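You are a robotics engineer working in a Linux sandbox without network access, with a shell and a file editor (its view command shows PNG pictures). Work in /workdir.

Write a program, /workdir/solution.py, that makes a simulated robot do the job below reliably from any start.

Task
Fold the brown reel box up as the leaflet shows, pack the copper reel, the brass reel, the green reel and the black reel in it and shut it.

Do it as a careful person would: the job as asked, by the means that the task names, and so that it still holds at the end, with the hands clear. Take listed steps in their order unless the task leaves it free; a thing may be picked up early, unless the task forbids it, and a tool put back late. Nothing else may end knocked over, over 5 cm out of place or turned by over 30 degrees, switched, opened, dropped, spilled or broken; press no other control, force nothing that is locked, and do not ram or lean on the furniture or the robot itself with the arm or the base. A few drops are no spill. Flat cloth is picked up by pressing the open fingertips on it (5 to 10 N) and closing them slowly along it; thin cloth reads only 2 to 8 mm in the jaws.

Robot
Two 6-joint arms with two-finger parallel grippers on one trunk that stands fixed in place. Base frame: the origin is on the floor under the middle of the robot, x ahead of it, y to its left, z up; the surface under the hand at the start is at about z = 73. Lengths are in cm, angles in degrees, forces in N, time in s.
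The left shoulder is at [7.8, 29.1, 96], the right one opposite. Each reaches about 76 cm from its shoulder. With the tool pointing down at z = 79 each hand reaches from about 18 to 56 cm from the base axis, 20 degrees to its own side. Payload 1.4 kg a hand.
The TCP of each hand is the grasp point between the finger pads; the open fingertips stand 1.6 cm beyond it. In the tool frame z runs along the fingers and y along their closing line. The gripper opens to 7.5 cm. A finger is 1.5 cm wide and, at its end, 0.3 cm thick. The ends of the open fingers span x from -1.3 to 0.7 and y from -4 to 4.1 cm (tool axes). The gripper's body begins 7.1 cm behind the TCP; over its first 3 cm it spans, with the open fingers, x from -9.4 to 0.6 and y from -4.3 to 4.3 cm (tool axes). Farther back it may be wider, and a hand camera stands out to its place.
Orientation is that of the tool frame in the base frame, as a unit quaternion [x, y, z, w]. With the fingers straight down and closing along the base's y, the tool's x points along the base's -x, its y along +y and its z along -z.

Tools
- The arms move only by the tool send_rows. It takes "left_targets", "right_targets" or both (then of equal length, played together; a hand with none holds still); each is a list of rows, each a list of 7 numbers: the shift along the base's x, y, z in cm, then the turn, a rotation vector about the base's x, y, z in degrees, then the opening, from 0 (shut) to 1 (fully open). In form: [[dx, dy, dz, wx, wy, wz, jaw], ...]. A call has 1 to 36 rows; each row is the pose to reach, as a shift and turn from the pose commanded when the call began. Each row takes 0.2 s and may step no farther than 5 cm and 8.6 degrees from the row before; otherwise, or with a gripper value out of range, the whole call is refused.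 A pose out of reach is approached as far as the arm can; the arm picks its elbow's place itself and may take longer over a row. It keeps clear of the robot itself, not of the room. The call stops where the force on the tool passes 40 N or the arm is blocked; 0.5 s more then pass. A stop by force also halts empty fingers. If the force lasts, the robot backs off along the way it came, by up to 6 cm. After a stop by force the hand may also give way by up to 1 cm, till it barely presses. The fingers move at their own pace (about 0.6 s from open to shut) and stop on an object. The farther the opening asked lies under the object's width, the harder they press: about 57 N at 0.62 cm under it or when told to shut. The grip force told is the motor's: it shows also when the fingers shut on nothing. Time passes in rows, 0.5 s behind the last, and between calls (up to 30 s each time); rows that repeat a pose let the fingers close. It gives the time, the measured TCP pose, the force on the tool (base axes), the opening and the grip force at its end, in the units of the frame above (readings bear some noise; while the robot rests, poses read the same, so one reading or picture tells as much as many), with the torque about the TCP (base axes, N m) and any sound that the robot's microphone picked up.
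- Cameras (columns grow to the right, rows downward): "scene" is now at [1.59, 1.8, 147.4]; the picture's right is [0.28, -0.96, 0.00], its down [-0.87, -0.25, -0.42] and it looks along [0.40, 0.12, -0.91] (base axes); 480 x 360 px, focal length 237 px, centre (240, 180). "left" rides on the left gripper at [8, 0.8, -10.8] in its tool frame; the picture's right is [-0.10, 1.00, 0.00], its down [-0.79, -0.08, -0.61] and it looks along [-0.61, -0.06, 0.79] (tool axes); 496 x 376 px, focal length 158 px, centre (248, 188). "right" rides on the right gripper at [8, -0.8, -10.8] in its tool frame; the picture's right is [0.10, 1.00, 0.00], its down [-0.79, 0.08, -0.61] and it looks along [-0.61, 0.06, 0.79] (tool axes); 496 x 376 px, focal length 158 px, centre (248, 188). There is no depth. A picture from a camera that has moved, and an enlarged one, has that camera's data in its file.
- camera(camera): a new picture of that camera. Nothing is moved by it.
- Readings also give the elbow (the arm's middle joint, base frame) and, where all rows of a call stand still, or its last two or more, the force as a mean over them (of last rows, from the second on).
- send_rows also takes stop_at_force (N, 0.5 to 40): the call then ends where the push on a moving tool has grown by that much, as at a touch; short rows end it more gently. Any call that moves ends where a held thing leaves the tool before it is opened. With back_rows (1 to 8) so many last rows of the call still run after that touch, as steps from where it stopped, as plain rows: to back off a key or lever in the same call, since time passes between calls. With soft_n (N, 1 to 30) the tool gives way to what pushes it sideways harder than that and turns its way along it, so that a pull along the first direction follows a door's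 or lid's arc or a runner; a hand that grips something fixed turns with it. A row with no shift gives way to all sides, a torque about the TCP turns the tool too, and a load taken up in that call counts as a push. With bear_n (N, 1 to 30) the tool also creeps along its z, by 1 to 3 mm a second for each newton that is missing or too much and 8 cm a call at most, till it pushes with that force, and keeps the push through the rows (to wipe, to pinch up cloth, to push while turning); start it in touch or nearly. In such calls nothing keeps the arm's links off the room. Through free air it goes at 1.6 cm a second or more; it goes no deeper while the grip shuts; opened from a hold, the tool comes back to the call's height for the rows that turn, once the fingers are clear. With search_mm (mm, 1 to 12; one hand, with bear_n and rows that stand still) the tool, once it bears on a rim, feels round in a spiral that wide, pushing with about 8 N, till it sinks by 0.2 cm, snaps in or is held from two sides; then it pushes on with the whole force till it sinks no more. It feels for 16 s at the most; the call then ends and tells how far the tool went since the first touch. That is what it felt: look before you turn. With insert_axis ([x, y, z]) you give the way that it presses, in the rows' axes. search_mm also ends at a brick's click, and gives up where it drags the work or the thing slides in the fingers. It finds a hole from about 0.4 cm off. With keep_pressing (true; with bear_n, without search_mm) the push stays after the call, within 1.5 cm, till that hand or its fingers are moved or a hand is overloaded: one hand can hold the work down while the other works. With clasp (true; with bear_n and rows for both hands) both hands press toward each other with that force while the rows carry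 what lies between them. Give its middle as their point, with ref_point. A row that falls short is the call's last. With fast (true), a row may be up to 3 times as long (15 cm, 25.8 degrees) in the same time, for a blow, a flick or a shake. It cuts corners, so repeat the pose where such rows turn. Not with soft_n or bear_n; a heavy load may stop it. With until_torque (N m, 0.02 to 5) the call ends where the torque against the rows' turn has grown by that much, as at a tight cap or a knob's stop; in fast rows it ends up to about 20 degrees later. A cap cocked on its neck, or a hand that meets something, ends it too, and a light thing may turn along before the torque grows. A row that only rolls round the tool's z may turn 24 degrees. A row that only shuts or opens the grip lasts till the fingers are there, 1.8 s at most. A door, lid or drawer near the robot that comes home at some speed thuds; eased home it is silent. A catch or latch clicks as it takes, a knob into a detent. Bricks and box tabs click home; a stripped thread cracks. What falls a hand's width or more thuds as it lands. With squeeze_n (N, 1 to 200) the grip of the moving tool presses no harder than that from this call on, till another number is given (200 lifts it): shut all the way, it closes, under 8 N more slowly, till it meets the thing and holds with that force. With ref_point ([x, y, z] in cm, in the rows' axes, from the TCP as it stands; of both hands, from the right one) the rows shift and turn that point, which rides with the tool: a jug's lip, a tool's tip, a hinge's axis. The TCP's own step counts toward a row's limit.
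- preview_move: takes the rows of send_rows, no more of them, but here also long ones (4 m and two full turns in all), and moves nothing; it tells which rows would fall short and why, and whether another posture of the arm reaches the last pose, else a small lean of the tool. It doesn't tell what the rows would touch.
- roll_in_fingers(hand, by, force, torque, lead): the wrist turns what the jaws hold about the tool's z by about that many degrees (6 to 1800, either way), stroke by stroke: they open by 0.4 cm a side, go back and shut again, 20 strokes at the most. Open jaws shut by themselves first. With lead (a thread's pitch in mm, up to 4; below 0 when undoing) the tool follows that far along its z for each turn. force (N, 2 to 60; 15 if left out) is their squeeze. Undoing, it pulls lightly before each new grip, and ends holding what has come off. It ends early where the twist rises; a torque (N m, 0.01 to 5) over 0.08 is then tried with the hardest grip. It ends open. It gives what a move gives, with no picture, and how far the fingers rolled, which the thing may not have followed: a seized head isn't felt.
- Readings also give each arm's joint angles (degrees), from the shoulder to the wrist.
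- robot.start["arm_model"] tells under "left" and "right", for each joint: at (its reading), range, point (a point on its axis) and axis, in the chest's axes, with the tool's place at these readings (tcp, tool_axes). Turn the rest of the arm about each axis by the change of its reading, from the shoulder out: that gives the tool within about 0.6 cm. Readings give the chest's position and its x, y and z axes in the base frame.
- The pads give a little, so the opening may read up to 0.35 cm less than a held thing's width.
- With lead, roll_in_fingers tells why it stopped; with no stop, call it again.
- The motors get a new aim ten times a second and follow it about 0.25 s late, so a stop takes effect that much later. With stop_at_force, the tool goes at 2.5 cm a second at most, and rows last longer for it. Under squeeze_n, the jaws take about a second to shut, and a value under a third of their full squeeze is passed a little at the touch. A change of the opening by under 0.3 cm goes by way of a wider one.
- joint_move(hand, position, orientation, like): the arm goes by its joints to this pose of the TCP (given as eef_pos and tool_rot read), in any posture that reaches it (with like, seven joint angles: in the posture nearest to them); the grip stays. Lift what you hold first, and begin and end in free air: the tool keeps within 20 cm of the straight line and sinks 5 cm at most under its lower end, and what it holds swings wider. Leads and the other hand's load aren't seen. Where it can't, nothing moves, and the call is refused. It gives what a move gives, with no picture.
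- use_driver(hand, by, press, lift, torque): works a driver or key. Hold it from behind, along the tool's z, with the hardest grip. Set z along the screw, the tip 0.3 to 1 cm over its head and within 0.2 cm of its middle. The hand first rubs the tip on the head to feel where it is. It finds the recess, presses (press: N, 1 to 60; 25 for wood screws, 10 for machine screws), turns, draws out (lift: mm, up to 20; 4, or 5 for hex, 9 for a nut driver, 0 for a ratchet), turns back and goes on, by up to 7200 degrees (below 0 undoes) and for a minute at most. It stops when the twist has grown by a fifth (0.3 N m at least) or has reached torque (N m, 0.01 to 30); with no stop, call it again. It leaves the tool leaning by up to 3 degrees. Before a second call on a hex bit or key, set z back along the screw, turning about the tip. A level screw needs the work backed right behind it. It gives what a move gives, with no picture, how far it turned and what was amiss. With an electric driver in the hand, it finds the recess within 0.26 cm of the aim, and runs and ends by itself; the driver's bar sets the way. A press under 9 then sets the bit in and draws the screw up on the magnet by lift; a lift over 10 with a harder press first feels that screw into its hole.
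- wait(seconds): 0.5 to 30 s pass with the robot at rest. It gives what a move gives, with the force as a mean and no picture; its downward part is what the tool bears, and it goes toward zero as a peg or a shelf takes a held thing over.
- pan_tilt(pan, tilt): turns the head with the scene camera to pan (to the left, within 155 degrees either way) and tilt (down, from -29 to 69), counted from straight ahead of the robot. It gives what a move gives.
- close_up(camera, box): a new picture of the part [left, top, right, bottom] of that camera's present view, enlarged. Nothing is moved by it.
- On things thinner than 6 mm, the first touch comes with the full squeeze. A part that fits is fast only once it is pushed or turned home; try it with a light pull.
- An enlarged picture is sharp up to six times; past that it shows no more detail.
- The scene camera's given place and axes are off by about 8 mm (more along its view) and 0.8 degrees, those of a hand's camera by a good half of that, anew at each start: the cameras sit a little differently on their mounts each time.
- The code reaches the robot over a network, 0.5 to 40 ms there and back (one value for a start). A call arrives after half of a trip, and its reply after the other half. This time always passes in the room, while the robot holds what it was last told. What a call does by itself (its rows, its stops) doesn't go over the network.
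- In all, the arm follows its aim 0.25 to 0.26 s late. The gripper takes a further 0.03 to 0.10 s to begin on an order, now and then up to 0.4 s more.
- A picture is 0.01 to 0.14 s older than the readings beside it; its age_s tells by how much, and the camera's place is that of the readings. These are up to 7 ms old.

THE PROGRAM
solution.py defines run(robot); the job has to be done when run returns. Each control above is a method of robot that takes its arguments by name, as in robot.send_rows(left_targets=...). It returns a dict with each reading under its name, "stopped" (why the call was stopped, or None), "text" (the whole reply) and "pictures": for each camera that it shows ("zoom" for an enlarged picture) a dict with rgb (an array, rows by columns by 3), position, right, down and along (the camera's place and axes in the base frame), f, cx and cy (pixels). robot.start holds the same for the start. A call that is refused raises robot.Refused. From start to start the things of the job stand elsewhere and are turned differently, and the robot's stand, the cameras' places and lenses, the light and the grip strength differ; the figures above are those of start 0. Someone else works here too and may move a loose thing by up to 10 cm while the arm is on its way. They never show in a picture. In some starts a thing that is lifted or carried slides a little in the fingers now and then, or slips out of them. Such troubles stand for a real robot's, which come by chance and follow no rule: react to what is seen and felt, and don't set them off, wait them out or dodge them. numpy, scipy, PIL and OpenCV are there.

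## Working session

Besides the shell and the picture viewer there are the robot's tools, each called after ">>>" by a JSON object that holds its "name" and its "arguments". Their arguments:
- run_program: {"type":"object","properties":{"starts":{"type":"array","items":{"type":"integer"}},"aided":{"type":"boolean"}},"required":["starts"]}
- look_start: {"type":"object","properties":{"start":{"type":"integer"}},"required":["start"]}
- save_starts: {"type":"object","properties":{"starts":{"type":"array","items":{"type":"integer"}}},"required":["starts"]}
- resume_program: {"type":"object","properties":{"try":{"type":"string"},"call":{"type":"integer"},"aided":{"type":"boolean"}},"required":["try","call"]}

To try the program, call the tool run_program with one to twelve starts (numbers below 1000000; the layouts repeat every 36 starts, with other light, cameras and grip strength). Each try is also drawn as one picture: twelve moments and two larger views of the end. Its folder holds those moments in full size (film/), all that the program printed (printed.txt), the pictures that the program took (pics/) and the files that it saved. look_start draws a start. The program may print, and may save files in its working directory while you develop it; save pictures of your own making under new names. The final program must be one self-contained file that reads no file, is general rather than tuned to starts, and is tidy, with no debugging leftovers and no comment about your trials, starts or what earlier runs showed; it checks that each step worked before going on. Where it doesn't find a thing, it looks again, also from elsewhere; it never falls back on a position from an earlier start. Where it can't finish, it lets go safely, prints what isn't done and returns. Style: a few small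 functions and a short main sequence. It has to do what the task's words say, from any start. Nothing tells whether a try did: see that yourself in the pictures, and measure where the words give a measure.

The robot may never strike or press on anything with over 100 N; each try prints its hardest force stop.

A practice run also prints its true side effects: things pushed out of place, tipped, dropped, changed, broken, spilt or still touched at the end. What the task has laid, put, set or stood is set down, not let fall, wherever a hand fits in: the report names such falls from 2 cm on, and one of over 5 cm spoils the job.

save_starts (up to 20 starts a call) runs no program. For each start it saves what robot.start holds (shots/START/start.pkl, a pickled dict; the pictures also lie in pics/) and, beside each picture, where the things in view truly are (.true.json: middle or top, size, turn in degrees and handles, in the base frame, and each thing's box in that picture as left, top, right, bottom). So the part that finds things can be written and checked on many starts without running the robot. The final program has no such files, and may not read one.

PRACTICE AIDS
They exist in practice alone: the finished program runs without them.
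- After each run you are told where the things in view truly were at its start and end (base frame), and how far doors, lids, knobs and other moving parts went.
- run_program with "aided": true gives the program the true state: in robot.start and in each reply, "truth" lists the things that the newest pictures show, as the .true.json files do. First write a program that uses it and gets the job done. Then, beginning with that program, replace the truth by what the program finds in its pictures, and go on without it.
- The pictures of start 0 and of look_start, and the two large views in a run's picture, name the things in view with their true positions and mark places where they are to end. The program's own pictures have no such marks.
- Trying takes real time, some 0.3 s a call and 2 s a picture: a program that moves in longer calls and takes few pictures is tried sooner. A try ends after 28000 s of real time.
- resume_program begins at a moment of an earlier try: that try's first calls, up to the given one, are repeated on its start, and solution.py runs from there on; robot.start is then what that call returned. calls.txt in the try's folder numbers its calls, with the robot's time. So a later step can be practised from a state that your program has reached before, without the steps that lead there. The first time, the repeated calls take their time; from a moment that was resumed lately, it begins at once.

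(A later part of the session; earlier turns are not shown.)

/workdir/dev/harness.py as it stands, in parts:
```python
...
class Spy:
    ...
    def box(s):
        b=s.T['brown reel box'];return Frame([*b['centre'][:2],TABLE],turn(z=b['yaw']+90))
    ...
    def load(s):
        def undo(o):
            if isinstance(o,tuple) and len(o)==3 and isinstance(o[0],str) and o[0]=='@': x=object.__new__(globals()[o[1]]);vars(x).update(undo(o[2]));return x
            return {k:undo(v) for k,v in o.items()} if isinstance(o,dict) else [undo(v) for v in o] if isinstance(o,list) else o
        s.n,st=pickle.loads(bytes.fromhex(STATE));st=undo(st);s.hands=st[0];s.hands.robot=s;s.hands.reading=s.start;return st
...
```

```bash
cd /workdir; cat dev/harness.py dev/all.py loc/full.py tools/mk2.py
```

```text
# ======== development harness (not part of the final program)
import sys,pickle,re,os
np.set_printoptions(precision=2,suppress=True,linewidth=200)
SH={'right side':'RS','left side':'LS','right front ear':'RF','left front ear':'LF','right back ear':'RB','left back ear':'LB','front wall':'FW','wall top':'WT','inner wall':'IW','back wall':'BW','lid':'LID','lid flap':'FL','right lid wing':'RW','left lid wing':'LW'}
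LOG=None if 'LOCAL' in globals() else open('log.txt','w')
def log(*a):
    if not globals().get('QUIET'): print(*a,file=LOG,flush=True)
class Spy:
    def __init__(s,robot):
        s.robot=robot;s.start=robot.start;s.Refused=robot.Refused;s.T={};s.seen={};s.n=0;s.split=0;s.strict=0;s.hands=None;s.last=None;s.take(s.start)
    def take(s,r):
        for t in r.get('truth',[]): s.T[t['name']]=t
    def ang(s,k): return s.T['brown reel box '+{v:n for n,v in SH.items()}[k]]['now']
    def box(s):
        b=s.T['brown reel box'];return Frame([*b['centre'][:2],TABLE],turn(z=b['yaw']+90))
    def __getattr__(s,name):
        def call(**kw):
            f=sys._getframe(1)
            while f.f_code.co_name in('move','move_both','wait','let_go','<dictcomp>','<listcomp>'): f=f.f_back
            tag=f.f_code.co_name;T=[k for k in kw if k.endswith('_targets')]
            if not(s.split and name=='send_rows'): return s.one(name,kw,tag,True)
            n=len(kw[T[0]])
            for a in range(0,n,s.split):
                part={k:[[*np.subtract(r[:3],b[:3]).tolist(),*rotvec(turn(*r[3:6])@turn(*b[3:6]).T).tolist(),r[6]] for b in[kw[k][a-1] if a else [0]*6] for r in kw[k][a:a+s.split]] for k in T}
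                r=s.one(name,{**kw,**part},f'{tag}.{a+s.split}',a+s.split>=n)
                if r['stopped']: break
            return r
        return call
    def one(s,name,kw,tag,end):
        try: r=getattr(s.robot,name)(**kw)
        except s.Refused as e: log('   REFUSED',name,tag,e);raise
        s.n+=1;s.take(r)
        if name not in('send_rows','wait'): return r
        t=f"#{s.n} {tag}{'(w)'*(name=='wait')} t={r['time_s']:.0f}"
        if 'brown reel box' in s.T:
            b=s.T['brown reel box'];now=np.r_[b['centre'],b['yaw']+90,b['tilt']]-[0,0,73.1,0,0]
            if s.last is None or (abs(now-s.last)>[.25,.25,.25,1.5,1.5]).any(): s.last=now;t+=' box(%.1f,%.1f,%.1f;%.0f/%.0f)'%tuple(now)
        for k,v in SH.items():
            a=s.T.get('brown reel box '+k,{}).get('now',0)
            if abs(a-s.seen.get(v,0))>1.4: s.seen[v]=a;t+=f' {v}={a:.0f}'
        for h,n in HANDS.items():
            if n+'_targets' in kw and s.hands:
                A=s.hands.arms[h];w=r[n+'_gripper_width'];e=A.true_pose(A.joints(r)).point([-.15,A.key[FINGER]*w/2,1.6])-A.key[TIP]
                t+=f" |{n[0]}"+(' e%.1f,%.1f,%.1f'%tuple(e) if end and abs(e).max()>.35 else '')+f" F{np.linalg.norm(r[n+'_force']):.0f} w{w:.2f}"+(f"/{r[n+'_finger_force']:.0f}" if 1<r[n+'_finger_force'] and w>.1 else '')
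        t+=''.join(' >>'+l.replace('approached as far as the arm can','').replace('(the readings are from after the stop); the commanded pose is now the measured one','')[:150] for l in r['text'].split('\n') if not l.startswith(('left_','right_','chest','head','time_s','stops so far','left joints allow','right joints allow')))
        if BAD: t+=' !!'+BAD[-1];BAD.clear()
        log(t.replace('-0.0','0').replace('0.','.').replace('-.','-.') if 0 else t,s.robot.note(f'{s.n} {tag}') if 'LOCAL' in globals() else '')
        if s.strict and r['stopped']: raise Missed('stop')
        return r
    def stage(s,name,*state):
        h=s.hands;h.robot=None;rd=h.reading;h.reading=None
        dump=lambda o:('@',type(o).__name__,dump(vars(o))) if type(o).__name__ in CLASSES else {k:dump(v) for k,v in o.items()} if isinstance(o,dict) else [dump(v) for v in o] if isinstance(o,list) else o
        if 'LOCAL' not in globals():
            with open('data.pkl','ab') as f: pickle.dump(dict(name=name,n=s.n,state=pickle.dumps((s.n,dump([h,*state]))).hex()),f)
        h.robot=s;h.reading=rd;log(f'== {name} (call {s.n})',' '.join(f'{k}={s.ang(k):.0f}' for k in s.seen))
    def load(s):
        def undo(o):
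            if isinstance(o,tuple) and len(o)==3 and isinstance(o[0],str) and o[0]=='@': x=object.__new__(globals()[o[1]]);vars(x).update(undo(o[2]));return x
            return {k:undo(v) for k,v in o.items()} if isinstance(o,dict) else [undo(v) for v in o] if isinstance(o,list) else o
        s.n,st=pickle.loads(bytes.fromhex(STATE));st=undo(st);s.hands=st[0];s.hands.robot=s;s.hands.reading=s.start;return st
CLASSES=('Hands','Arm','Frame','Eyes','Box')
BAD=[];_aim=Arm.aim
def aim(s,key):
    r=_aim(s,key);p=s.forward(s.q)[0];d=np.linalg.norm(p.point([-.15,key[FINGER]*key[GAP]/2,1.6])-key[TIP])
    if d>.3 or (s.q<s.limits[0]+.04).any() or (s.q>s.limits[1]-.04).any() or s.q[2]<.5: BAD.append(f'ik {s.name} {np.degrees(s.q).round().astype(int).tolist()} {d:.1f}')
    return r
Arm.aim=aim
OFFS0={-1:np.radians([.11,.07,-.79,.38,2.38,2.38]),1:np.radians([-.88,-.05,-.86,1.11,-.38,-1.])}
def zoom(spy,P,w=45):
    p=spy.camera(camera='scene')['pictures']['scene'] if not hasattr(zoom,'p') else zoom.p;zoom.p=p
    d=P-p['position'];c=np.array([p['cx'],p['cy']])+p['f']*np.array([d@p['right'],d@p['down']])/(d@p['along']);w=w*p['f']/np.linalg.norm(d);h=w*.75
    return spy.close_up(camera='scene',box=[int(c[0]-w/2),int(c[1]-h/2),int(c[0]+w/2),int(c[1]+h/2)])['pictures']['zoom']

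PN={'front':'FW','back':'BW','lid':'LID','flap':'FL',**{(n,h):c+k for n,k in(('side','S'),('wing','W')) for h,c in((1,'L'),(-1,'R'))}}
_locate,_match,_survey=Eyes.locate,Eyes.match,Eyes.survey;SHARES=[]
def match(s,view,*a): r=_match(s,view,*a);SHARES.append(r[0]);match.view=view;return r
def locate(s,*G):
    SHARES.clear();before=dict(box=(s.box.origin,s.box.axes),folds=dict(s.folds),G=G);tag=sys._getframe(1).f_code.co_name
    try: return _locate(s,*G)
    finally:
        spy=s.robot;b=spy.box();A=lambda k:spy.T.get('brown reel box '+{v:n for n,v in SH.items()}[k],{}).get('now',np.nan)
        log(f'   see {tag}',np.array(SHARES),'err %.1f,%.1f,%.1f'%(*(s.box.origin-b.origin)[:2],heading(s.box)-heading(b)),*[f'{k}={s.folds[n]:.0f}/{A(k):.0f}' for n,k in PN.items() if s.folds[n]!=before['folds'][n]],*[f"tip={s.folds['floor']:.0f}"]*bool(s.folds['floor']))
        if 'LOCAL' not in globals():
            v=match.view
            with open('looks.pkl','ab') as f: pickle.dump(dict(before,tag=tag,n=spy.n,T=dict(spy.T),view={**vars(v),'rgb':v.rgb.round().astype('u1'),'camera':(v.camera.origin,v.camera.axes)}),f)
def survey(s):
    _survey(s);T=s.robot.T;log('   reels',*[n[:2]+('(%.1f,%.1f,%.1f)'%tuple(np.subtract(T[n+' reel']['centre'],[0,0,74])) if n+' reel' in T else '')+(':%.1f'%np.linalg.norm(s.reels[n]-T[n+' reel']['centre'][:2]) if n in s.reels and n+' reel' in T else ':?') for n in TINTS])
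Eyes.locate,Eyes.match,Eyes.survey=locate,match,survey
def steps(robot,first=0,last=99,tries=5,resume=False,prepare=None):
    spy=Spy(robot)
    if resume: H,E=spy.load();E.hands,E.robot=H,spy;p=spy.camera(camera='scene')['pictures']['scene'];E.whole=View(p,given_camera(p))
    else: H=spy.hands=Hands(spy);E=Eyes(H)
    if prepare: prepare(spy,H,E)
    steps.spy=spy;steps.misses=[]
    for i,(what,step) in list(enumerate(STEPS))[first:last]:
        for t in range(tries):
            try: step(H,E);break
            except Missed as e: log('!!! MISSED',what,e);steps.misses.append(f'{i}:{str(e)[:28]}');H.retreat()
        else: return False
        keep=E.hands,E.robot,E.whole,E.table;E.hands=E.robot=E.whole=E.table=None;spy.stage(str(i+1),E);E.hands,E.robot,E.whole,E.table=keep
    return True
def run(robot): print(steps(robot,tries=3),steps.misses)
# usage: full.py start [first last] [regex] -> /tmp/full.log ; full.py a:b -> summary over layouts
import sys;sys.path.insert(0,'/workdir');from mc import *
import time
REST=[{},{},dict(LS=83),dict(RS=83),dict(LF=76,LB=89),dict(RF=76,RB=89),dict(FW=90,WT=90,IW=90,BW=15),dict(BW=16,LID=6,FL=50),dict(LW=92),dict(RW=92),dict(BW=41,LID=9)]
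def trial(g,start,first=0,last=99,seed=None,more={},box=None,reels={},tries=3):
    seed=start if seed is None else seed;rest={k:v for r in REST[:first+1] for k,v in r.items()};rest.update(more);r=np.random.default_rng(seed)
    if first>1 and not box: box=(33.2 if first<7 else 31 if first<10 else 36,r.choice([-5,4,0]),r.normal(0,1));reels={**dict(copper=(30,-30),green=(42,-30),brass=(30,26),black=(42,26)),**{n:(box[0]+u,box[1]+v) for n,(u,v) in list(g['PLACES'].items())[:max(0,first-10)]},**reels}
    S=trial.S=Cam(start,seed,1,rest,box,reels)
    def prepare(spy,H,E):
        if first:
            E.box=spy.box();E.mounts['scene']=g['given_camera'](p:=S.camera('scene')['pictures']['scene']).inverse()@g['Frame'](p['position']+[.4,-.3,-.8],g['turn'](.3,-.4,.5)@g['given_camera'](p).axes)
            N={**g['PN'],'top':'WT','inner':'IW',**{('ear',h,e):a+b for h,a in((1,'L'),(-1,'R')) for e,b in((1,'B'),(-1,'F'))}};E.folds.update({n:rest[k] for n,k in N.items() if k in rest});E.survey()
    ok=g['steps'](S,first,last,tries,prepare=prepare);return f"{start}:{'ok' if ok else 'FAIL'}{g['steps'].misses or ''}t{S.d.time:.0f}"
class Part:
    def __init__(s,*a,**k): s.a,s.k=a,k
    def __call__(s,g,start): return trial(g,start%36,*s.a,seed=start,**s.k)
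if __name__=='__main__':
    a=sys.argv[1:];rng=[int(x) for x in a[1:3]]
    if ':' in a[0]:
        from mc import _one
        with mp.Pool(2) as p:
            for r in p.imap(_one,[(Part(*rng),eval(a[3]) if len(a)>3 else (),s) for s in range(*map(int,a[0].split(':')))]): print(r,end=' | ',flush=True)
    else:
        g=program();f=open('/tmp/full.log','w');g['log']=lambda *t:print(*t,file=f,flush=True);t=time.time();print(trial(g,int(a[0])%36,*rng,seed=int(a[0])),time.time()-t)
        if len(a)>3: trial.S.sheet(a[3],**eval('dict(%s)'%(a+[''])[4]))
# usage: mk2.py eN [run stage]  -> solution.py = src/* + harness + dev/eN.py (state of that stage embedded)
import sys,glob,pickle
def source(): return ''.join(open(f).read() for f in sorted(glob.glob('/workdir/src/*.py')))
def load(run):
    f=open(glob.glob(f'/workdir/runs/{run if "_" in run else "%03d_*"%int(run)}')[0]+'/data.pkl','rb');D=[]
    while True:
        try: D.append(pickle.load(f))
        except EOFError: return D
if __name__=='__main__':
    st=''
    if len(sys.argv)>2: d=[d for d in load(sys.argv[2]) if d['name']==sys.argv[3]][-1];st=d['state'];print('resume at call',d['n'])
    open('/workdir/solution.py','w').write(source()+(open('/workdir/dev/harness.py').read()+open('/workdir/dev/lid.py').read()+f'STATE={st!r}\n'+open(f'/workdir/dev/{sys.argv[1]}.py').read() if len(sys.argv)>1 else ''))
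```

```bash
cd /workdir; cat sim.py mc.py; cat dev/lid.py | head -30
```

```text
"""Own stand-in model of robot + blank, for designing strokes."""
import mujoco,numpy as np,cv2,pickle,re
from scipy.spatial import ConvexHull
from scipy.spatial.transform import Rotation as Rot
src=open('/workdir/exp/lib1.py').read();G={'np':np,'Rot':Rot}
exec(src[src.index('SH='):src.index('KP=')],G);Kin,MODEL,SH=G['Kin'],G['MODEL'],G['SH']
def rect(a,b,v,w=None): w=w or v;return [(a,-v),(a,v),(b,w),(b,-w)]
mir=lambda P,su=1,sv=1:[(u*su,v*sv) for u,v in P]
EAR=[(6.32,9.5),(6.32,14),(10.3,14),(12.25,12.97),(12.25,9.5)]
WING=[(12.45,8.7),(12.65,9.6),(13.15,10.3),(13.95,11.05),(15.5,12.1),(17.3,12.97),(21.8,12.97),(23.5,8.7)]
PAN={'B':(None,(0,0),None,rect(-6.67,6.64,9.15),0),'FW':('B',(-6.67,0),(0,1),rect(-6.67,-11.78,9.2),18.3),'WT':('FW',(-11.78,0),(0,1),rect(-11.78,-12.45,8.8),17.6),'IW':('WT',(-12.45,0),(0,1),rect(-12.45,-17.3,8.8,8.5),17.6),
 'BW':('B',(6.64,0),(0,-1),rect(6.64,11.76,9.15),18.3),'LID':('BW',(11.76,0),(0,-1),rect(11.76,24.05,8.7),17.4),'FL':('LID',(24.05,0),(0,-1),rect(24.05,28.45,8.2,7),16.4)}
for s,c in((1,'L'),(-1,'R')):
    PAN[c+'S']=('B',(0,9.15*s),(s,0),mir([(-6.32,9.15),(6.32,9.15),(6.32,14.25),(-6.32,14.25)],1,s),12.6)
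    PAN[c+'F']=(c+'S',(-6.32,11.7*s),(0,1),mir(EAR,-1,s),4.5);PAN[c+'B']=(c+'S',(6.32,11.7*s),(0,-1),mir(EAR,1,s),4.5)
    PAN[c+'W']=('LID',(18,8.7*s),(s,0),mir(WING,1,s),11)
f=lambda v:' '.join(f'{x:.5f}' for x in np.ravel(v));m_=lambda v:f(np.array(v,float)/100)
KP=np.array([80,80,80,10,10,10.]);REELS=['copper','green','brass','black']
def build(rng,mu_card,var):
    meshes=[]
    def mesh(n,V,extra): meshes.append(f'<mesh name="{n}" vertex="{m_(V)}"/>');return f'<geom name="{n}" type="mesh" mesh="{n}" {extra}/>'
    def panel(n):
        par,c,ax,P,L=PAN[n];c0=PAN[par][1] if par else (0,0)
        j=f'<joint name="{n}" axis="{ax[0]} {ax[1]} 0" armature="1e-4" damping="{4e-4*L}" frictionloss="{3e-4*L}"/>' if par else '<freejoint name="B"/>'
        return f'<body name="{n}" gravcomp=".9" pos="{m_([c[0]-c0[0],c[1]-c0[1],0])}">{j}'+mesh(n,[(u-c[0],v-c[1],z) for u,v in P for z in(-.145,.145)],f'density="1500" friction="{mu_card}"')+''.join(panel(k) for k in PAN if PAN[k][0]==n)+'</body>'
    def arm(h):
        K=Kin(MODEL[h]);x='';last=np.zeros(3);a=h[0];lag=.8*np.radians([.45,1,.7,.5,.9,.5])*np.exp(rng.normal(0,.25*var,6));T=lambda V:np.array(V,float)@K.R.T+K.p-K.pt[5]
        col=f'contype="{2 if a=="l" else 4}" conaffinity="{5 if a=="l" else 3}"';hard=col+' friction=".7"';q=f(Rot.from_matrix(K.R).as_quat()[[3,0,1,2]])
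        for i in range(6):
            x+=f'<body name="{a}{i}" gravcomp="1" pos="{m_(K.pt[i]-last)}"><inertial pos="0 0 0" mass="{[.3,1,1,.6,.4,.6][i]}" diaginertia=".001 .001 .001"/><joint name="{a}{i}" axis="{f(K.ax[i])}" armature="{[.05,.05,.05,.005,.005,.005][i]}" damping="{[6,6,6,.8,.8,.8][i]}" frictionloss="{KP[i]*lag[i]}"/>';last=K.pt[i]
            if i in(1,2): x+=f'<geom name="{a}_link{i}" type="capsule" size=".033" fromto="0 0 0 {m_(K.pt[i+1]-last)}" {hard}/>'
            if i==3: x+=f'<geom name="{a}_m5" type="cylinder" size=".032" fromto="{m_(K.pt[4]-last-K.ax[4])} {m_(K.pt[4]-last+4.5*K.ax[4])}" {hard}/>'
        x+=f'<geom name="{a}_body" type="box" size=".05 .044 .01" pos="{m_(T([-4.4,0,-8]))}" quat="{q}" {hard}/><geom name="{a}_motor" type="cylinder" size=".031" fromto="{m_(T([[-4.4,0,-9],[-4.4,0,-20]]))}" {hard}/>'
        x+=f'<geom name="{a}_cam" type="sphere" size=".016" pos="{m_(T([8.5,.8 if a=="l" else -.8,-11.3]))}" {hard}/><geom name="{a}_stalk" type="capsule" size=".004" fromto="{m_(T([[8,0,-11],[-2,0,-11]]))}" {hard}/>'
        for s,n in((1,'p'),(-1,'n')):
            sec=lambda z,x0,t,t0=None:[(.6,0,z),(.6,s*t,z),(x0,0,z),(x0,s*(t0 or t),z)]
            x+=f'<body name="{a}{n}" gravcomp="1"><inertial pos="0 0 0" mass=".05" diaginertia="1e-4 1e-4 1e-4"/><joint name="{a}{n}" type="slide" axis="{f(K.R[:,1]*s)}" range="0 .0375" armature=".5" damping="60" solreflimit=".004 1"/>'
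            x+=''.join(f'<geom name="{a}_tip{n}.{i}" type="sphere" size=".0015" pos="{m_(T([u,s*.09,z]))}" contype="8" conaffinity="1" friction="1" priority="1" solref=".004 1" solimp=".99 .999 .001"/>' for i,(u,z) in enumerate([(.4,1.05),(-1,1.05),(.4,.1),(-1.5,.1)]))
            x+=mesh(f'{a}_tip{n}',T(sec(1.6,-.9,.25)+sec(-1,-3.6,.8)),col+' friction=".7"')+mesh(f'{a}_fin{n}',T(sec(-1,-3.6,.8)+sec(-5.5,-8.6,2.8,1.5)+sec(-7,-9.4,2.8,1.5)),col+' friction="1"')+'</body>'
        return x+'</body>'*6
    body=panel('B')+arm('left')+arm('right')+''.join(f'<body name="{n}"><freejoint name="{n}"/><geom name="{n}" type="cylinder" size=".024 .01" mass=".05" friction=".5"/></body>' for n in REELS)
    return mujoco.MjModel.from_xml_string(f'''<mujoco><compiler angle="radian"/><option timestep=".002" integrator="implicitfast" cone="elliptic" impratio="20" iterations="60"><flag multiccd="enable"/></option>
<default><geom solref=".006 1" solimp=".97 .995 .001"/></default><asset>{''.join(meshes)}</asset><worldbody><geom name="table" type="plane" size="1 1 .1" pos="0 0 .73" friction=".5"/><geom name="plate" type="box" size=".15 .45 .04" pos=".005 0 .83" conaffinity="0"/>{body}</worldbody>
<equality><joint joint1="lp" joint2="ln" solref=".004 1"/><joint joint1="rp" joint2="rn" solref=".004 1"/></equality><actuator>{''.join(f'<position joint="{a}{i}" kp="{KP[i]}"/>' for a in 'lr' for i in range(6))}{''.join(f'<position joint="{a}p" kp="36000" forcerange="-114 114"/>' for a in 'lr')}</actuator></mujoco>''')
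class Sim:
    class Refused(Exception): pass
    def __init__(s,box=(36,0,0),seed=0,var=0,rest={},mu_card=.45,reels=None):
        rng=s.rng=np.random.default_rng(seed);m=s.m=build(rng,mu_card,var);d=s.d=mujoco.MjData(m);s.d2=mujoco.MjData(m);s.K={h:Kin(MODEL[h]) for h in MODEL}
        s.names=[k for k in PAN if k!='B'];s.ja=np.array([m.joint(k).qposadr[0] for k in s.names]);s.ji=np.array([m.joint(k).id for k in s.names])
        s.My=np.array([PAN[k][4] for k in s.names])*.011*np.exp(rng.normal(0,.16*var))*np.exp(rng.normal(0,.06*var,14));s.soft=rng.uniform(0,.3)*var;s.rest=np.array([rest.get(k,0.) for k in s.names],float);s.top=s.rest.copy();s.locked=False
        d.joint('B').qpos=[box[0]/100,box[1]/100,.73146,np.cos(np.radians(box[2])/2),0,0,np.sin(np.radians(box[2])/2)];d.qpos[s.ja]=np.radians(s.rest)
        if rest.get('IW',0)>80:
            s.locked=True
            for k in('LS','RS','LF','RF'): d.joint(k).qpos=np.pi/2
        for n,p in zip(REELS,reels or [(30,-45),(45,-45),(30,45),(45,45)]): d.joint(n).qpos=[p[0]/100,p[1]/100,.743,1,0,0,0]
        s.qa={h:m.joint(h[0]+'0').qposadr[0]+np.arange(6) for h in MODEL};s.off={h:np.radians(rng.normal(0,var,6)*[.15,.15,.2,.3,.35,.5]) for h in MODEL};s.q={};s.jaw={h:1. for h in MODEL}
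        for h,y in(('left',30),('right',-30)):
            K=s.K[h];s.q[h]=K.ik(np.array([30,y,90.]),np.diag([-1.,1,-1]),K.at);d.qpos[s.qa[h]]=s.q[h]-K.at+s.off[h];d.joint(h[0]+'p').qpos=d.joint(h[0]+'n').qpos=.0375
        s.gn=[m.geom(i).name.split('.')[0] for i in range(m.ngeom)];s.touch={};s.film=[];s.gap=(99,);s.peak=0;s.step(.3);s.start=dict(s.read(),arm_model=MODEL,**{'chest position':[0,0,96]})
    def meas(s,h): return s.d.qpos[s.qa[h]]+s.K[h].at-s.off[h]
    def wrench(s,h): q=s.meas(h);return -np.linalg.lstsq(s.K[h].fk(q)[2].T,KP*(s.q[h]-q),rcond=1e-3)[0]
    def step(s,T,to={},jaw={}):
        m,d=s.m,s.d;n=max(1,round(T/.02));q0=dict(s.q);j0=dict(s.jaw);w=np.zeros(6)
        for i in range(1,n+1):
            for k,h in enumerate(MODEL):
                if h in to: s.q[h]=q0[h]+(to[h]-q0[h])*i/n
                if h in jaw: s.jaw[h]=jaw[h]
                d.ctrl[6*k:6*k+6]=s.q[h]-s.K[h].at+s.off[h];d.ctrl[12+k]+=np.clip(s.jaw[h]*.0375-.003*(s.jaw[h]==0)-d.ctrl[12+k],-.00125,.00125) if d.time else .0375
            th=np.degrees(d.qpos[s.ja]);s.rest=np.maximum(s.rest,np.minimum(.57*th-7,th-12));s.rest+=np.maximum(0,np.minimum(.667*th-8,th-12)-s.rest)*.02/5;s.top=np.maximum(s.top,s.rest)
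            s.rest=np.minimum(s.rest,s.top+.65*(th-s.top+10))
            k=s.My*(1+s.soft*(.5-np.clip(s.top/50,0,1)))/np.radians(12+.65*s.top);r=s.rest.copy()
            tab=d.body('B').xmat.reshape(3,3).T@(d.body('IW').xpos+d.body('IW').xmat.reshape(3,3)@[-.0515,0,0]-d.body('B').xpos)*100
            if tab[0]<-5.7 and abs(tab[2])<.3 and th[0]>80 and not s.locked: s.locked=True;s.touch['CLICK']=1
            if s.locked: k[:3]=20;r[:3]=90
            m.jnt_stiffness[s.ji]=k;m.qpos_spring[s.ja]=np.radians(r);mujoco.mj_step(m,d,10)
            if i%3==0:
                now={}
                for c,(a,b) in enumerate(d.contact.geom):
                    a,b=sorted((s.gn[a],s.gn[b]))
                    if 'table' in(a,b) and '_' not in a+b: continue
                    mujoco.mj_contactForce(m,d,c,w);now[a+':'+b]=now.get(a+':'+b,0)+w[0]
                for a,v in now.items(): s.touch[a]=max(s.touch.get(a,0),v)
    def angles(s): return dict(zip(s.names,np.degrees(s.d.qpos[s.ja])))
    def read(s,stopped=None,text=''):
        d=s.d;r={'stopped':stopped,'text':stopped or text or 'time_s','time_s':d.time,'pictures':{}}
        for k,h in enumerate(MODEL):
            q=s.meas(h);p,R,_=s.K[h].fk(q);w=s.wrench(h)
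            r.update({h+'_eef_pos':p,h+'_tool_rot':Rot.from_matrix(R).as_quat(),h+'_force':w[:3],h+'_torque':w[3:],h+'_gripper_width':d.joint(h[0]+'p').qpos[0]*200,h+'_finger_force':max(0,-d.actuator_force[12+k]/2),h+'_joint angles':np.insert(np.degrees(q),2,0)})
        A=s.angles();r['truth']=[{'name':'brown reel box','centre':d.body('B').xpos*100,'yaw':np.degrees(np.arctan2(-d.body('B').xmat[1],d.body('B').xmat[4]))-90,'tilt':round(np.degrees(np.arccos(min(1,d.body('B').xmat[8]))))}]+[{'name':'brown reel box '+n,'now':A[k],'pivot':d.body(k).xpos*100} for n,k in SH.items()]+[{'name':n+' reel','centre':list(d.body(n).xpos*100)} for n in REELS]
        return r
    def guard(s):
        s.d2.qpos[:]=s.d.qpos
        for h in MODEL: s.d2.qpos[s.qa[h]]=s.q[h]-s.K[h].at
        mujoco.mj_kinematics(s.m,s.d2);L,R=[[i for i,n in enumerate(s.gn) if n.startswith(a)] for a in('l_','r_')];X=s.d2.geom_xpos;rb=s.m.geom_rbound
        s.gap=min([s.gap]+[(100*mujoco.mj_geomDistance(s.m,s.d2,a,b,.05,None) or 9,s.gn[a],s.gn[b]) for a,b in [(a,b) for a in L for b in R if np.linalg.norm(X[a]-X[b])<rb[a]+rb[b]+.03]+[(a,1) for a in L+R if X[a][0]-rb[a]<.19 and X[a][2]-rb[a]<.9]])
    def send_rows(s,left_targets=None,right_targets=None,squeeze_n=None,**kw):
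        W={h:t for h,t in(('left',left_targets),('right',right_targets)) if t};c={h:s.K[h].fk(s.q[h])[:2] for h in W};stopped=None
        for k,h in enumerate(MODEL):
            if h in W and squeeze_n: s.m.actuator_forcerange[12+k,0]=-2*min(57,squeeze_n)
        for rows in zip(*W.values()):
            s.step(.2,{h:np.clip(s.K[h].ik(c[h][0]+r[:3],Rot.from_rotvec(r[3:6],degrees=True).as_matrix()@c[h][1],s.q[h]),*s.K[h].lim.T) for h,r in zip(W,rows)},{h:r[6] for h,r in zip(W,rows)});s.guard()
            F=max(np.linalg.norm(np.linalg.lstsq(s.K[h].fk(s.meas(h))[2].T,s.d.qfrc_constraint[s.qa[h]-1],rcond=1e-3)[0][:3]) for h in W);s.peak=max(s.peak,F)
            if F>45:
                stopped='stopped: the force passed its limit'
                for h in W: s.q[h]=s.meas(h)
                break
        s.step(.4);return s.read(stopped)
    def joint_move(s,hand,position,orientation,like=None):
        s.step(.3,{hand:s.K[hand].ik(np.array(position),Rot.from_quat(orientation).as_matrix(),s.q[hand])});return s.read()
    def wait(s,seconds): s.step(seconds);return s.read()
    def pan_tilt(s,**k): return s.read()
    def camera(s,camera): return dict(s.read(),pictures={camera:None})
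    def note(s,tag):
        s.film.append((tag,s.d.qpos.copy()));t=' '.join(f'{k}={v:.0f}' for k,v in s.touch.items() if v>1.5 and not(s.locked and re.search('FW|WT|IW',k) and re.search('[LR]F|r_tip',k)) or k=='CLICK')+(f' GAP{s.gap[0]:.1f},{s.gap[1]},{s.gap[2]}' if s.gap[0]<2 else '');s.touch={};s.gap=(99,);return t
    def draw(s,qpos,az,el,W=400,span=36,at=(2,0,5)):
        m,d=s.m,s.d2;d.qpos[:]=qpos;mujoco.mj_kinematics(m,d);H=W*3//4;im=np.full((H,W,3),235,'u1');Z=np.full((H,W),-1e9)
        e=Rot.from_euler('ZY',[az,-el],degrees=True).as_matrix();V=np.array([e[:,1],-e[:,2],e[:,0]]);c=np.r_[d.body('B').xpos[:2]*100,73]+at;a=np.arange(12)*np.pi/6;ring=np.c_[np.cos(a),np.sin(a),0*a]
        for i,n in enumerate(s.gn):
            t,z=m.geom_type[i],m.geom_size[i]
            if t==0 or n=='plate' or "link" in n or (t==2 and z[0]<.002): continue
            if t==7: k=m.geom_dataid[i];P=m.mesh_vert[m.mesh_vertadr[k]:][:m.mesh_vertnum[k]]
            elif t==6: P=np.array([(x,y,w) for x in(-1,1) for y in(-1,1) for w in(-1,1)])*z
            else: P=np.r_[ring*z[0]+[0,0,z[1] or z[0]],ring*z[0]-[0,0,z[1] or z[0]]]
            Q=((P@d.geom_xmat[i].reshape(3,3).T+d.geom_xpos[i])*100-c)@V.T*W/span+[W/2,H/2,0];hl=ConvexHull(Q)
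            col=np.array((200,120,90) if n[:2]=='l_' else (110,110,110) if n[:2]=='r_' else (60,200,60) if n in REELS else (90,140,250) if n in('LF','RF','LB','RB','LW','RW') else (80,220,230) if n in('IW','FL') else (130,190,225))
            for tri,eq in zip(hl.simplices,hl.equations):
                if eq[2]<.02: continue
                mk=np.zeros((H,W),'u1');cv2.fillConvexPoly(mk,np.round(Q[tri,:2]*8).astype('i4'),1,8,3);y,x=np.nonzero(mk);z=np.minimum(-(eq[0]*x+eq[1]*y+eq[3])/eq[2],Q[tri,2].max());k=z>Z[y,x]
                Z[y[k],x[k]]=z[k];im[y[k],x[k]]=col*(.6+.4*eq[:3]@[.35,-.65,.67])
        im[(abs(cv2.Laplacian(np.maximum(Z,-500),-1))>3)]//=2;return im
    def sheet(s,pat='',views=((-150,30),),cols=4,W=400,**k):
        ims=[]
        for tag,q in s.film:
            if re.search(pat,tag):
                for v in views: ims.append(s.draw(q,*v,W=W,**k));cv2.putText(ims[-1],tag,(3,14),0,.5,(0,0,200),1)
        while len(ims)%cols: ims.append(ims[0]*0)
        cv2.imwrite('/workdir/pics/m.png',np.vstack([np.hstack(ims[i:i+cols]) for i in range(0,len(ims),cols)]))
def program(quiet=False,edit=()):
    """the solution's sources, wired to the stand-in"""
    import glob
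    t=''.join(open(f).read() for f in sorted(glob.glob('/workdir/src/*.py')))
    for a,b in edit: assert a in t,a;t=t.replace(a,b)
    g={'LOCAL':1,'QUIET':quiet};exec(compile(t+open('/workdir/dev/harness.py').read(),'sol','exec'),g);g['SAG']*=0;g['Hands'].anchor=lambda *a:True
    def wire(S): spy=g['Spy'](S);spy.hands=g['Hands'](spy);return spy,spy.hands
    g['wire']=wire;return g
class Cam(Sim):
    """stand-in with cameras, a whole layout and the real arms' error model"""
    COL=dict(copper=(225,150,100),brass=(215,185,85),green=(85,150,92),black=(72,72,70))
    def __init__(s,start,seed=0,var=1,rest={},box=None,reels={}):
        import json,glob
        T={t['name']:t for n in(start,) for f in glob.glob(f'/workdir/shots/{n}/pics/*.true.json') for t in json.load(open(f))['things']};b=T['brown reel box'];s.blk=np.array(T.get('slide block',{'centre':[55,b['centre'][1]-36]})['centre'][:2])
        super().__init__(box or (*b['centre'][:2],b['yaw']+90),seed,var,rest,reels=[reels.get(n) or T.get(n+' reel',{'centre':(60,-35)})['centre'] for n in REELS])
    def shot(s,pos,R,f,c,size,gpos=None,gR=None):
        m,d=s.m,s.d;im=np.zeros((size[1]*2,size[0]*2,3),'u1');im[:]=(110,105,85);a=np.arange(16)*np.pi/8;ring=np.c_[np.cos(a),np.sin(a),0*a];bx,by=s.blk
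        def fill(P,col):
            L=(np.array(P,float)-pos)@R;A,B=L[L[:,2]>=1],L[L[:,2]<1]
            if len(B) and len(A): A=np.r_[A,(A[:,None]+(B-A[:,None])*((A[:,None,2:]-1)/(A[:,None,2:]-B[:,2:]))).reshape(-1,3)]
            if len(A): cv2.fillConvexPoly(im,cv2.convexHull((((c+f*A[:,:2]/A[:,2:])*2-.5)*4).round().astype('i4')),col,8,2)
        fill([(x,y,73) for x in(bx-33,bx+45) for y in(by+68.5,-120)],(128,140,148));fill([(bx+x,by+y,z) for x in(-4.5,4.5) for y in(-2.2,2.2) for z in(73,74.6)],(230,170,70));L=[]
        for i,n in enumerate(s.gn):
            t,z=m.geom_type[i],m.geom_size[i]
            if t==0 or (t==2 and z[0]<.002) or (('cam' in n or 'stalk' in n) and np.linalg.norm(d.geom_xpos[i]*100-pos)<7): continue
            if t==7: k=m.geom_dataid[i];P=m.mesh_vert[m.mesh_vertadr[k]:][:m.mesh_vertnum[k]]
            elif t==6: P=np.array([(x,y,w) for x in(-1,1) for y in(-1,1) for w in(-1,1)])*z
            else: P=np.r_[ring*z[0]+[0,0,z[1] or z[0]],ring*z[0]-[0,0,z[1] or z[0]]]
            P=(P@d.geom_xmat[i].reshape(3,3).T+d.geom_xpos[i])*100;L.append((P[:,2].mean()+4*(n in REELS)+20*('_' in n)-9*(n in('BW','LB','RB','LS','RS')),n,P))
        for _,n,P in sorted(L,key=lambda l:l[0]):
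            if n in REELS: fill(P,tuple(.6*v for v in s.COL[n]));fill(P[:16],s.COL[n])
            else: fill(P,(220,185,140) if n in PAN else (225,225,230) if 'link' in n else (65,65,68))
        gR=R if gR is None else gR;return dict(rgb=cv2.resize(im,size,interpolation=cv2.INTER_AREA),position=pos if gpos is None else gpos,right=gR[:,0],down=gR[:,1],along=gR[:,2],f=f,cx=c[0],cy=c[1])
    def close_up(s,camera,box):
        k=480/(box[2]-box[0]);R=np.array([[0,-1,0],[-.9066,0,-.422],[.422,0,-.9066]]).T;p=np.array([1.9,0,147.4])
        return dict(s.read(),pictures={'zoom':s.shot(p+[.4,-.3,-.8],Rot.from_rotvec([.3,-.4,.5],degrees=True).as_matrix()@R,220*k,(np.array([240,180])-box[:2])*k,(480,360),p,R)})
    def camera(s,camera):
        if camera=='scene': return dict(s.read(),pictures={'scene':s.close_up(0,[0,0,480,360])['pictures']['zoom']})
        h=1 if camera=='left' else -1;M=Rot.from_matrix(np.array([[-.1*h,1,0],[-.79,-.08*h,-.61],[-.61,-.06*h,.79]]).T).as_matrix();c=np.array([8,.8*h,-10.8]);p,R,_=s.K[camera].fk(s.meas(camera)+s.off[camera]);g,G,_=s.K[camera].fk(s.meas(camera))
        return dict(s.read(),pictures={camera:s.shot(p+R@c,R@M,158,np.array([248,188]),(496,376),g+G@c,G@M)})
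"""Monte-Carlo over the stand-in: trial(g,seed) -> short string; variants = source edits"""
import sys,os;os.environ['OMP_NUM_THREADS']=os.environ['OPENBLAS_NUM_THREADS']='1';sys.path.insert(0,'/workdir')
from sim import *
import multiprocessing as mp
def noisy(g,spy,S,sd=.15):
    b=spy.box();return g['Frame'](b.origin+np.r_[S.rng.normal(0,sd,2),0],b.axes@g['turn'](z=S.rng.normal(0,.5)))
def place(seed,x=33): r=np.random.default_rng(seed+999);return (x+r.normal(0,.3),r.uniform(-3,4),r.normal(0,2))
def _one(a):
    trial,edit,seed=a;g=program(True,edit);bad=[];g['log']=lambda *t:bad.append(' '.join(map(str,t)))
    try: r=trial(g,seed)
    except g['Missed'] as e: r='giveup '+str(e)[:20]
    t=' '.join(bad);gap=min([(9,'')]+[(float(a),b) for a,b in re.findall(r'GAP(-?[\d.]+),(\S+)',t)])
    return r+('!stop' if 'stopped' in t else '')+('!ik' if '!!ik' in t else '')+('!cam' if re.search('_(cam|stalk|body|motor|m5)[:=]',t) else '')+(f'!{gap[1]}{gap[0]:.1f}' if gap[0]<1.1 else '')
def mc(trial,variants=((),),n=10):
    with mp.Pool(2) as p:
        for v in variants: print([b for a,b in v],' '.join(p.map(_one,[(trial,v,s) for s in range(n)])),flush=True)
```

```bash
cd /workdir; python3 - <<'E'
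import json,glob
for s in range(36):
    T={}
    for f in glob.glob(f'shots/{s}/**/*.true.json',recursive=True):
        d=json.load(open(f))
        for t in (d if isinstance(d,list) else d.get('things',d)): T[t['name']]=t
    b=T['brown reel box']
    print(s,'box(%.0f,%.0f,%.0f)'%(*b['centre'][:2],b['yaw']+90),*['%s(%.0f,%.0f)'%(n[:2],*T[n+' reel']['centre'][:2]) if n+' reel' in T else n+'?' for n in('copper','green','brass','black')])
E
```

```text
0 box(38,5,-6) co(20,-12) gr(32,-16) br(22,30) bl(54,27)
1 box(35,-6,-2) co(28,-29) gr(39,-31) br(39,16) bl(54,19)
2 box(40,-14,28) co(37,-38) gr(48,-37) br(40,14) bl(30,13)
3 box(31,-4,-4) co(40,-22) gr(31,-32) br(38,18) bl(52,18)
4 box(41,13,-21) co(54,-13) gr(28,-23) br(26,31) bl(50,32)
5 box(42,-17,-12) co(39,-39) gr(55,-36) br(40,11) bl(65,14)
6 box(33,2,20) co(40,-14) gr(48,-17) br(37,28) bl(29,30)
7 box(40,7,14) co(34,-17) gr(49,-22) br(41,25) bl(29,24)
8 box(42,-5,9) co(47,-31) gr(68,-25) br(56,20) bl(37,14)
9 box(43,2,25) co(32,-26) gr(52,-18) br(34,27) bl(70,23)
10 box(41,-12,8) co(37,-30) gr(60,-33) br(34,13) bl(59,15)
11 box(38,-0,-3) co(26,-40) gr(46,-29) br(27,19) bl(36,18)
12 box(43,6,160) co(41,-28) gr(44,-16) br(38,29) bl(54,25)
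13 box(35,-4,7) co(31,-38) gr(47,-30) br(32,16) bl(44,15)
14 box(34,-3,-3) co(26,-21) gr(38,-22) br(31,19) bl(50,20)
15 box(28,8,17) co(27,-14) gr(45,-12) br(38,31) bl(26,29)
16 box(43,-4,-20) co(38,-30) green? br(57,14) bl(48,16)
17 box(43,1,17) co(38,-28) gr(61,-20) br(31,26) bl(40,22)
18 box(46,-13,-5) co(59,-30) gr(32,-37) br(66,12) bl(46,12)
19 box(38,-0,14) co(62,-15) gr(48,-19) br(28,26) bl(61,24)
20 box(38,-15,-25) co(30,-41) gr(36,-34) br(27,12) bl(51,8)
21 box(35,-12,13) co(38,-30) gr(54,-27) br(28,12) bl(54,13)
22 box(40,-4,-19) co(41,-26) gr(60,-25) br(51,24) bl(37,18)
23 box(43,-4,14) co(46,-30) gr(57,-31) br(45,20) bl(31,22)
24 box(45,-7,16) co(48,-34) gr(62,-28) br(50,16) bl(40,17)
25 box(41,2,-27) co(41,-25) gr(24,-29) br(33,19) bl(60,19)
26 box(43,-3,1) co(46,-26) gr(33,-32) br(41,22) bl(30,18)
27 box(46,3,-20) co(48,-22) gr(28,-18) br(31,24) bl(56,26)
28 box(32,-4,34) co(26,-33) gr(50,-21) br(35,23) bl(56,17)
29 box(31,-13,8) co(22,-33) gr(42,-33) br(52,12) bl(43,14)
30 box(34,-3,31) co(51,-22) gr(29,-31) br(25,23) bl(43,21)
31 box(33,7,0) co(43,-14) gr(39,-27) br(33,31) bl(44,30)
32 box(37,-7,-3) co(28,-42) gr(40,-26) br(30,17) bl(43,14)
33 box(44,10,-26) co(33,-13) gr(57,-15) br(50,34) bl(35,29)
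34 box(37,-3,27) co(41,-29) gr(51,-22) br(64,23) bl(33,20)
35 box(46,0,7) co(33,-27) gr(51,-24) br(35,26) bl(58,20)
```

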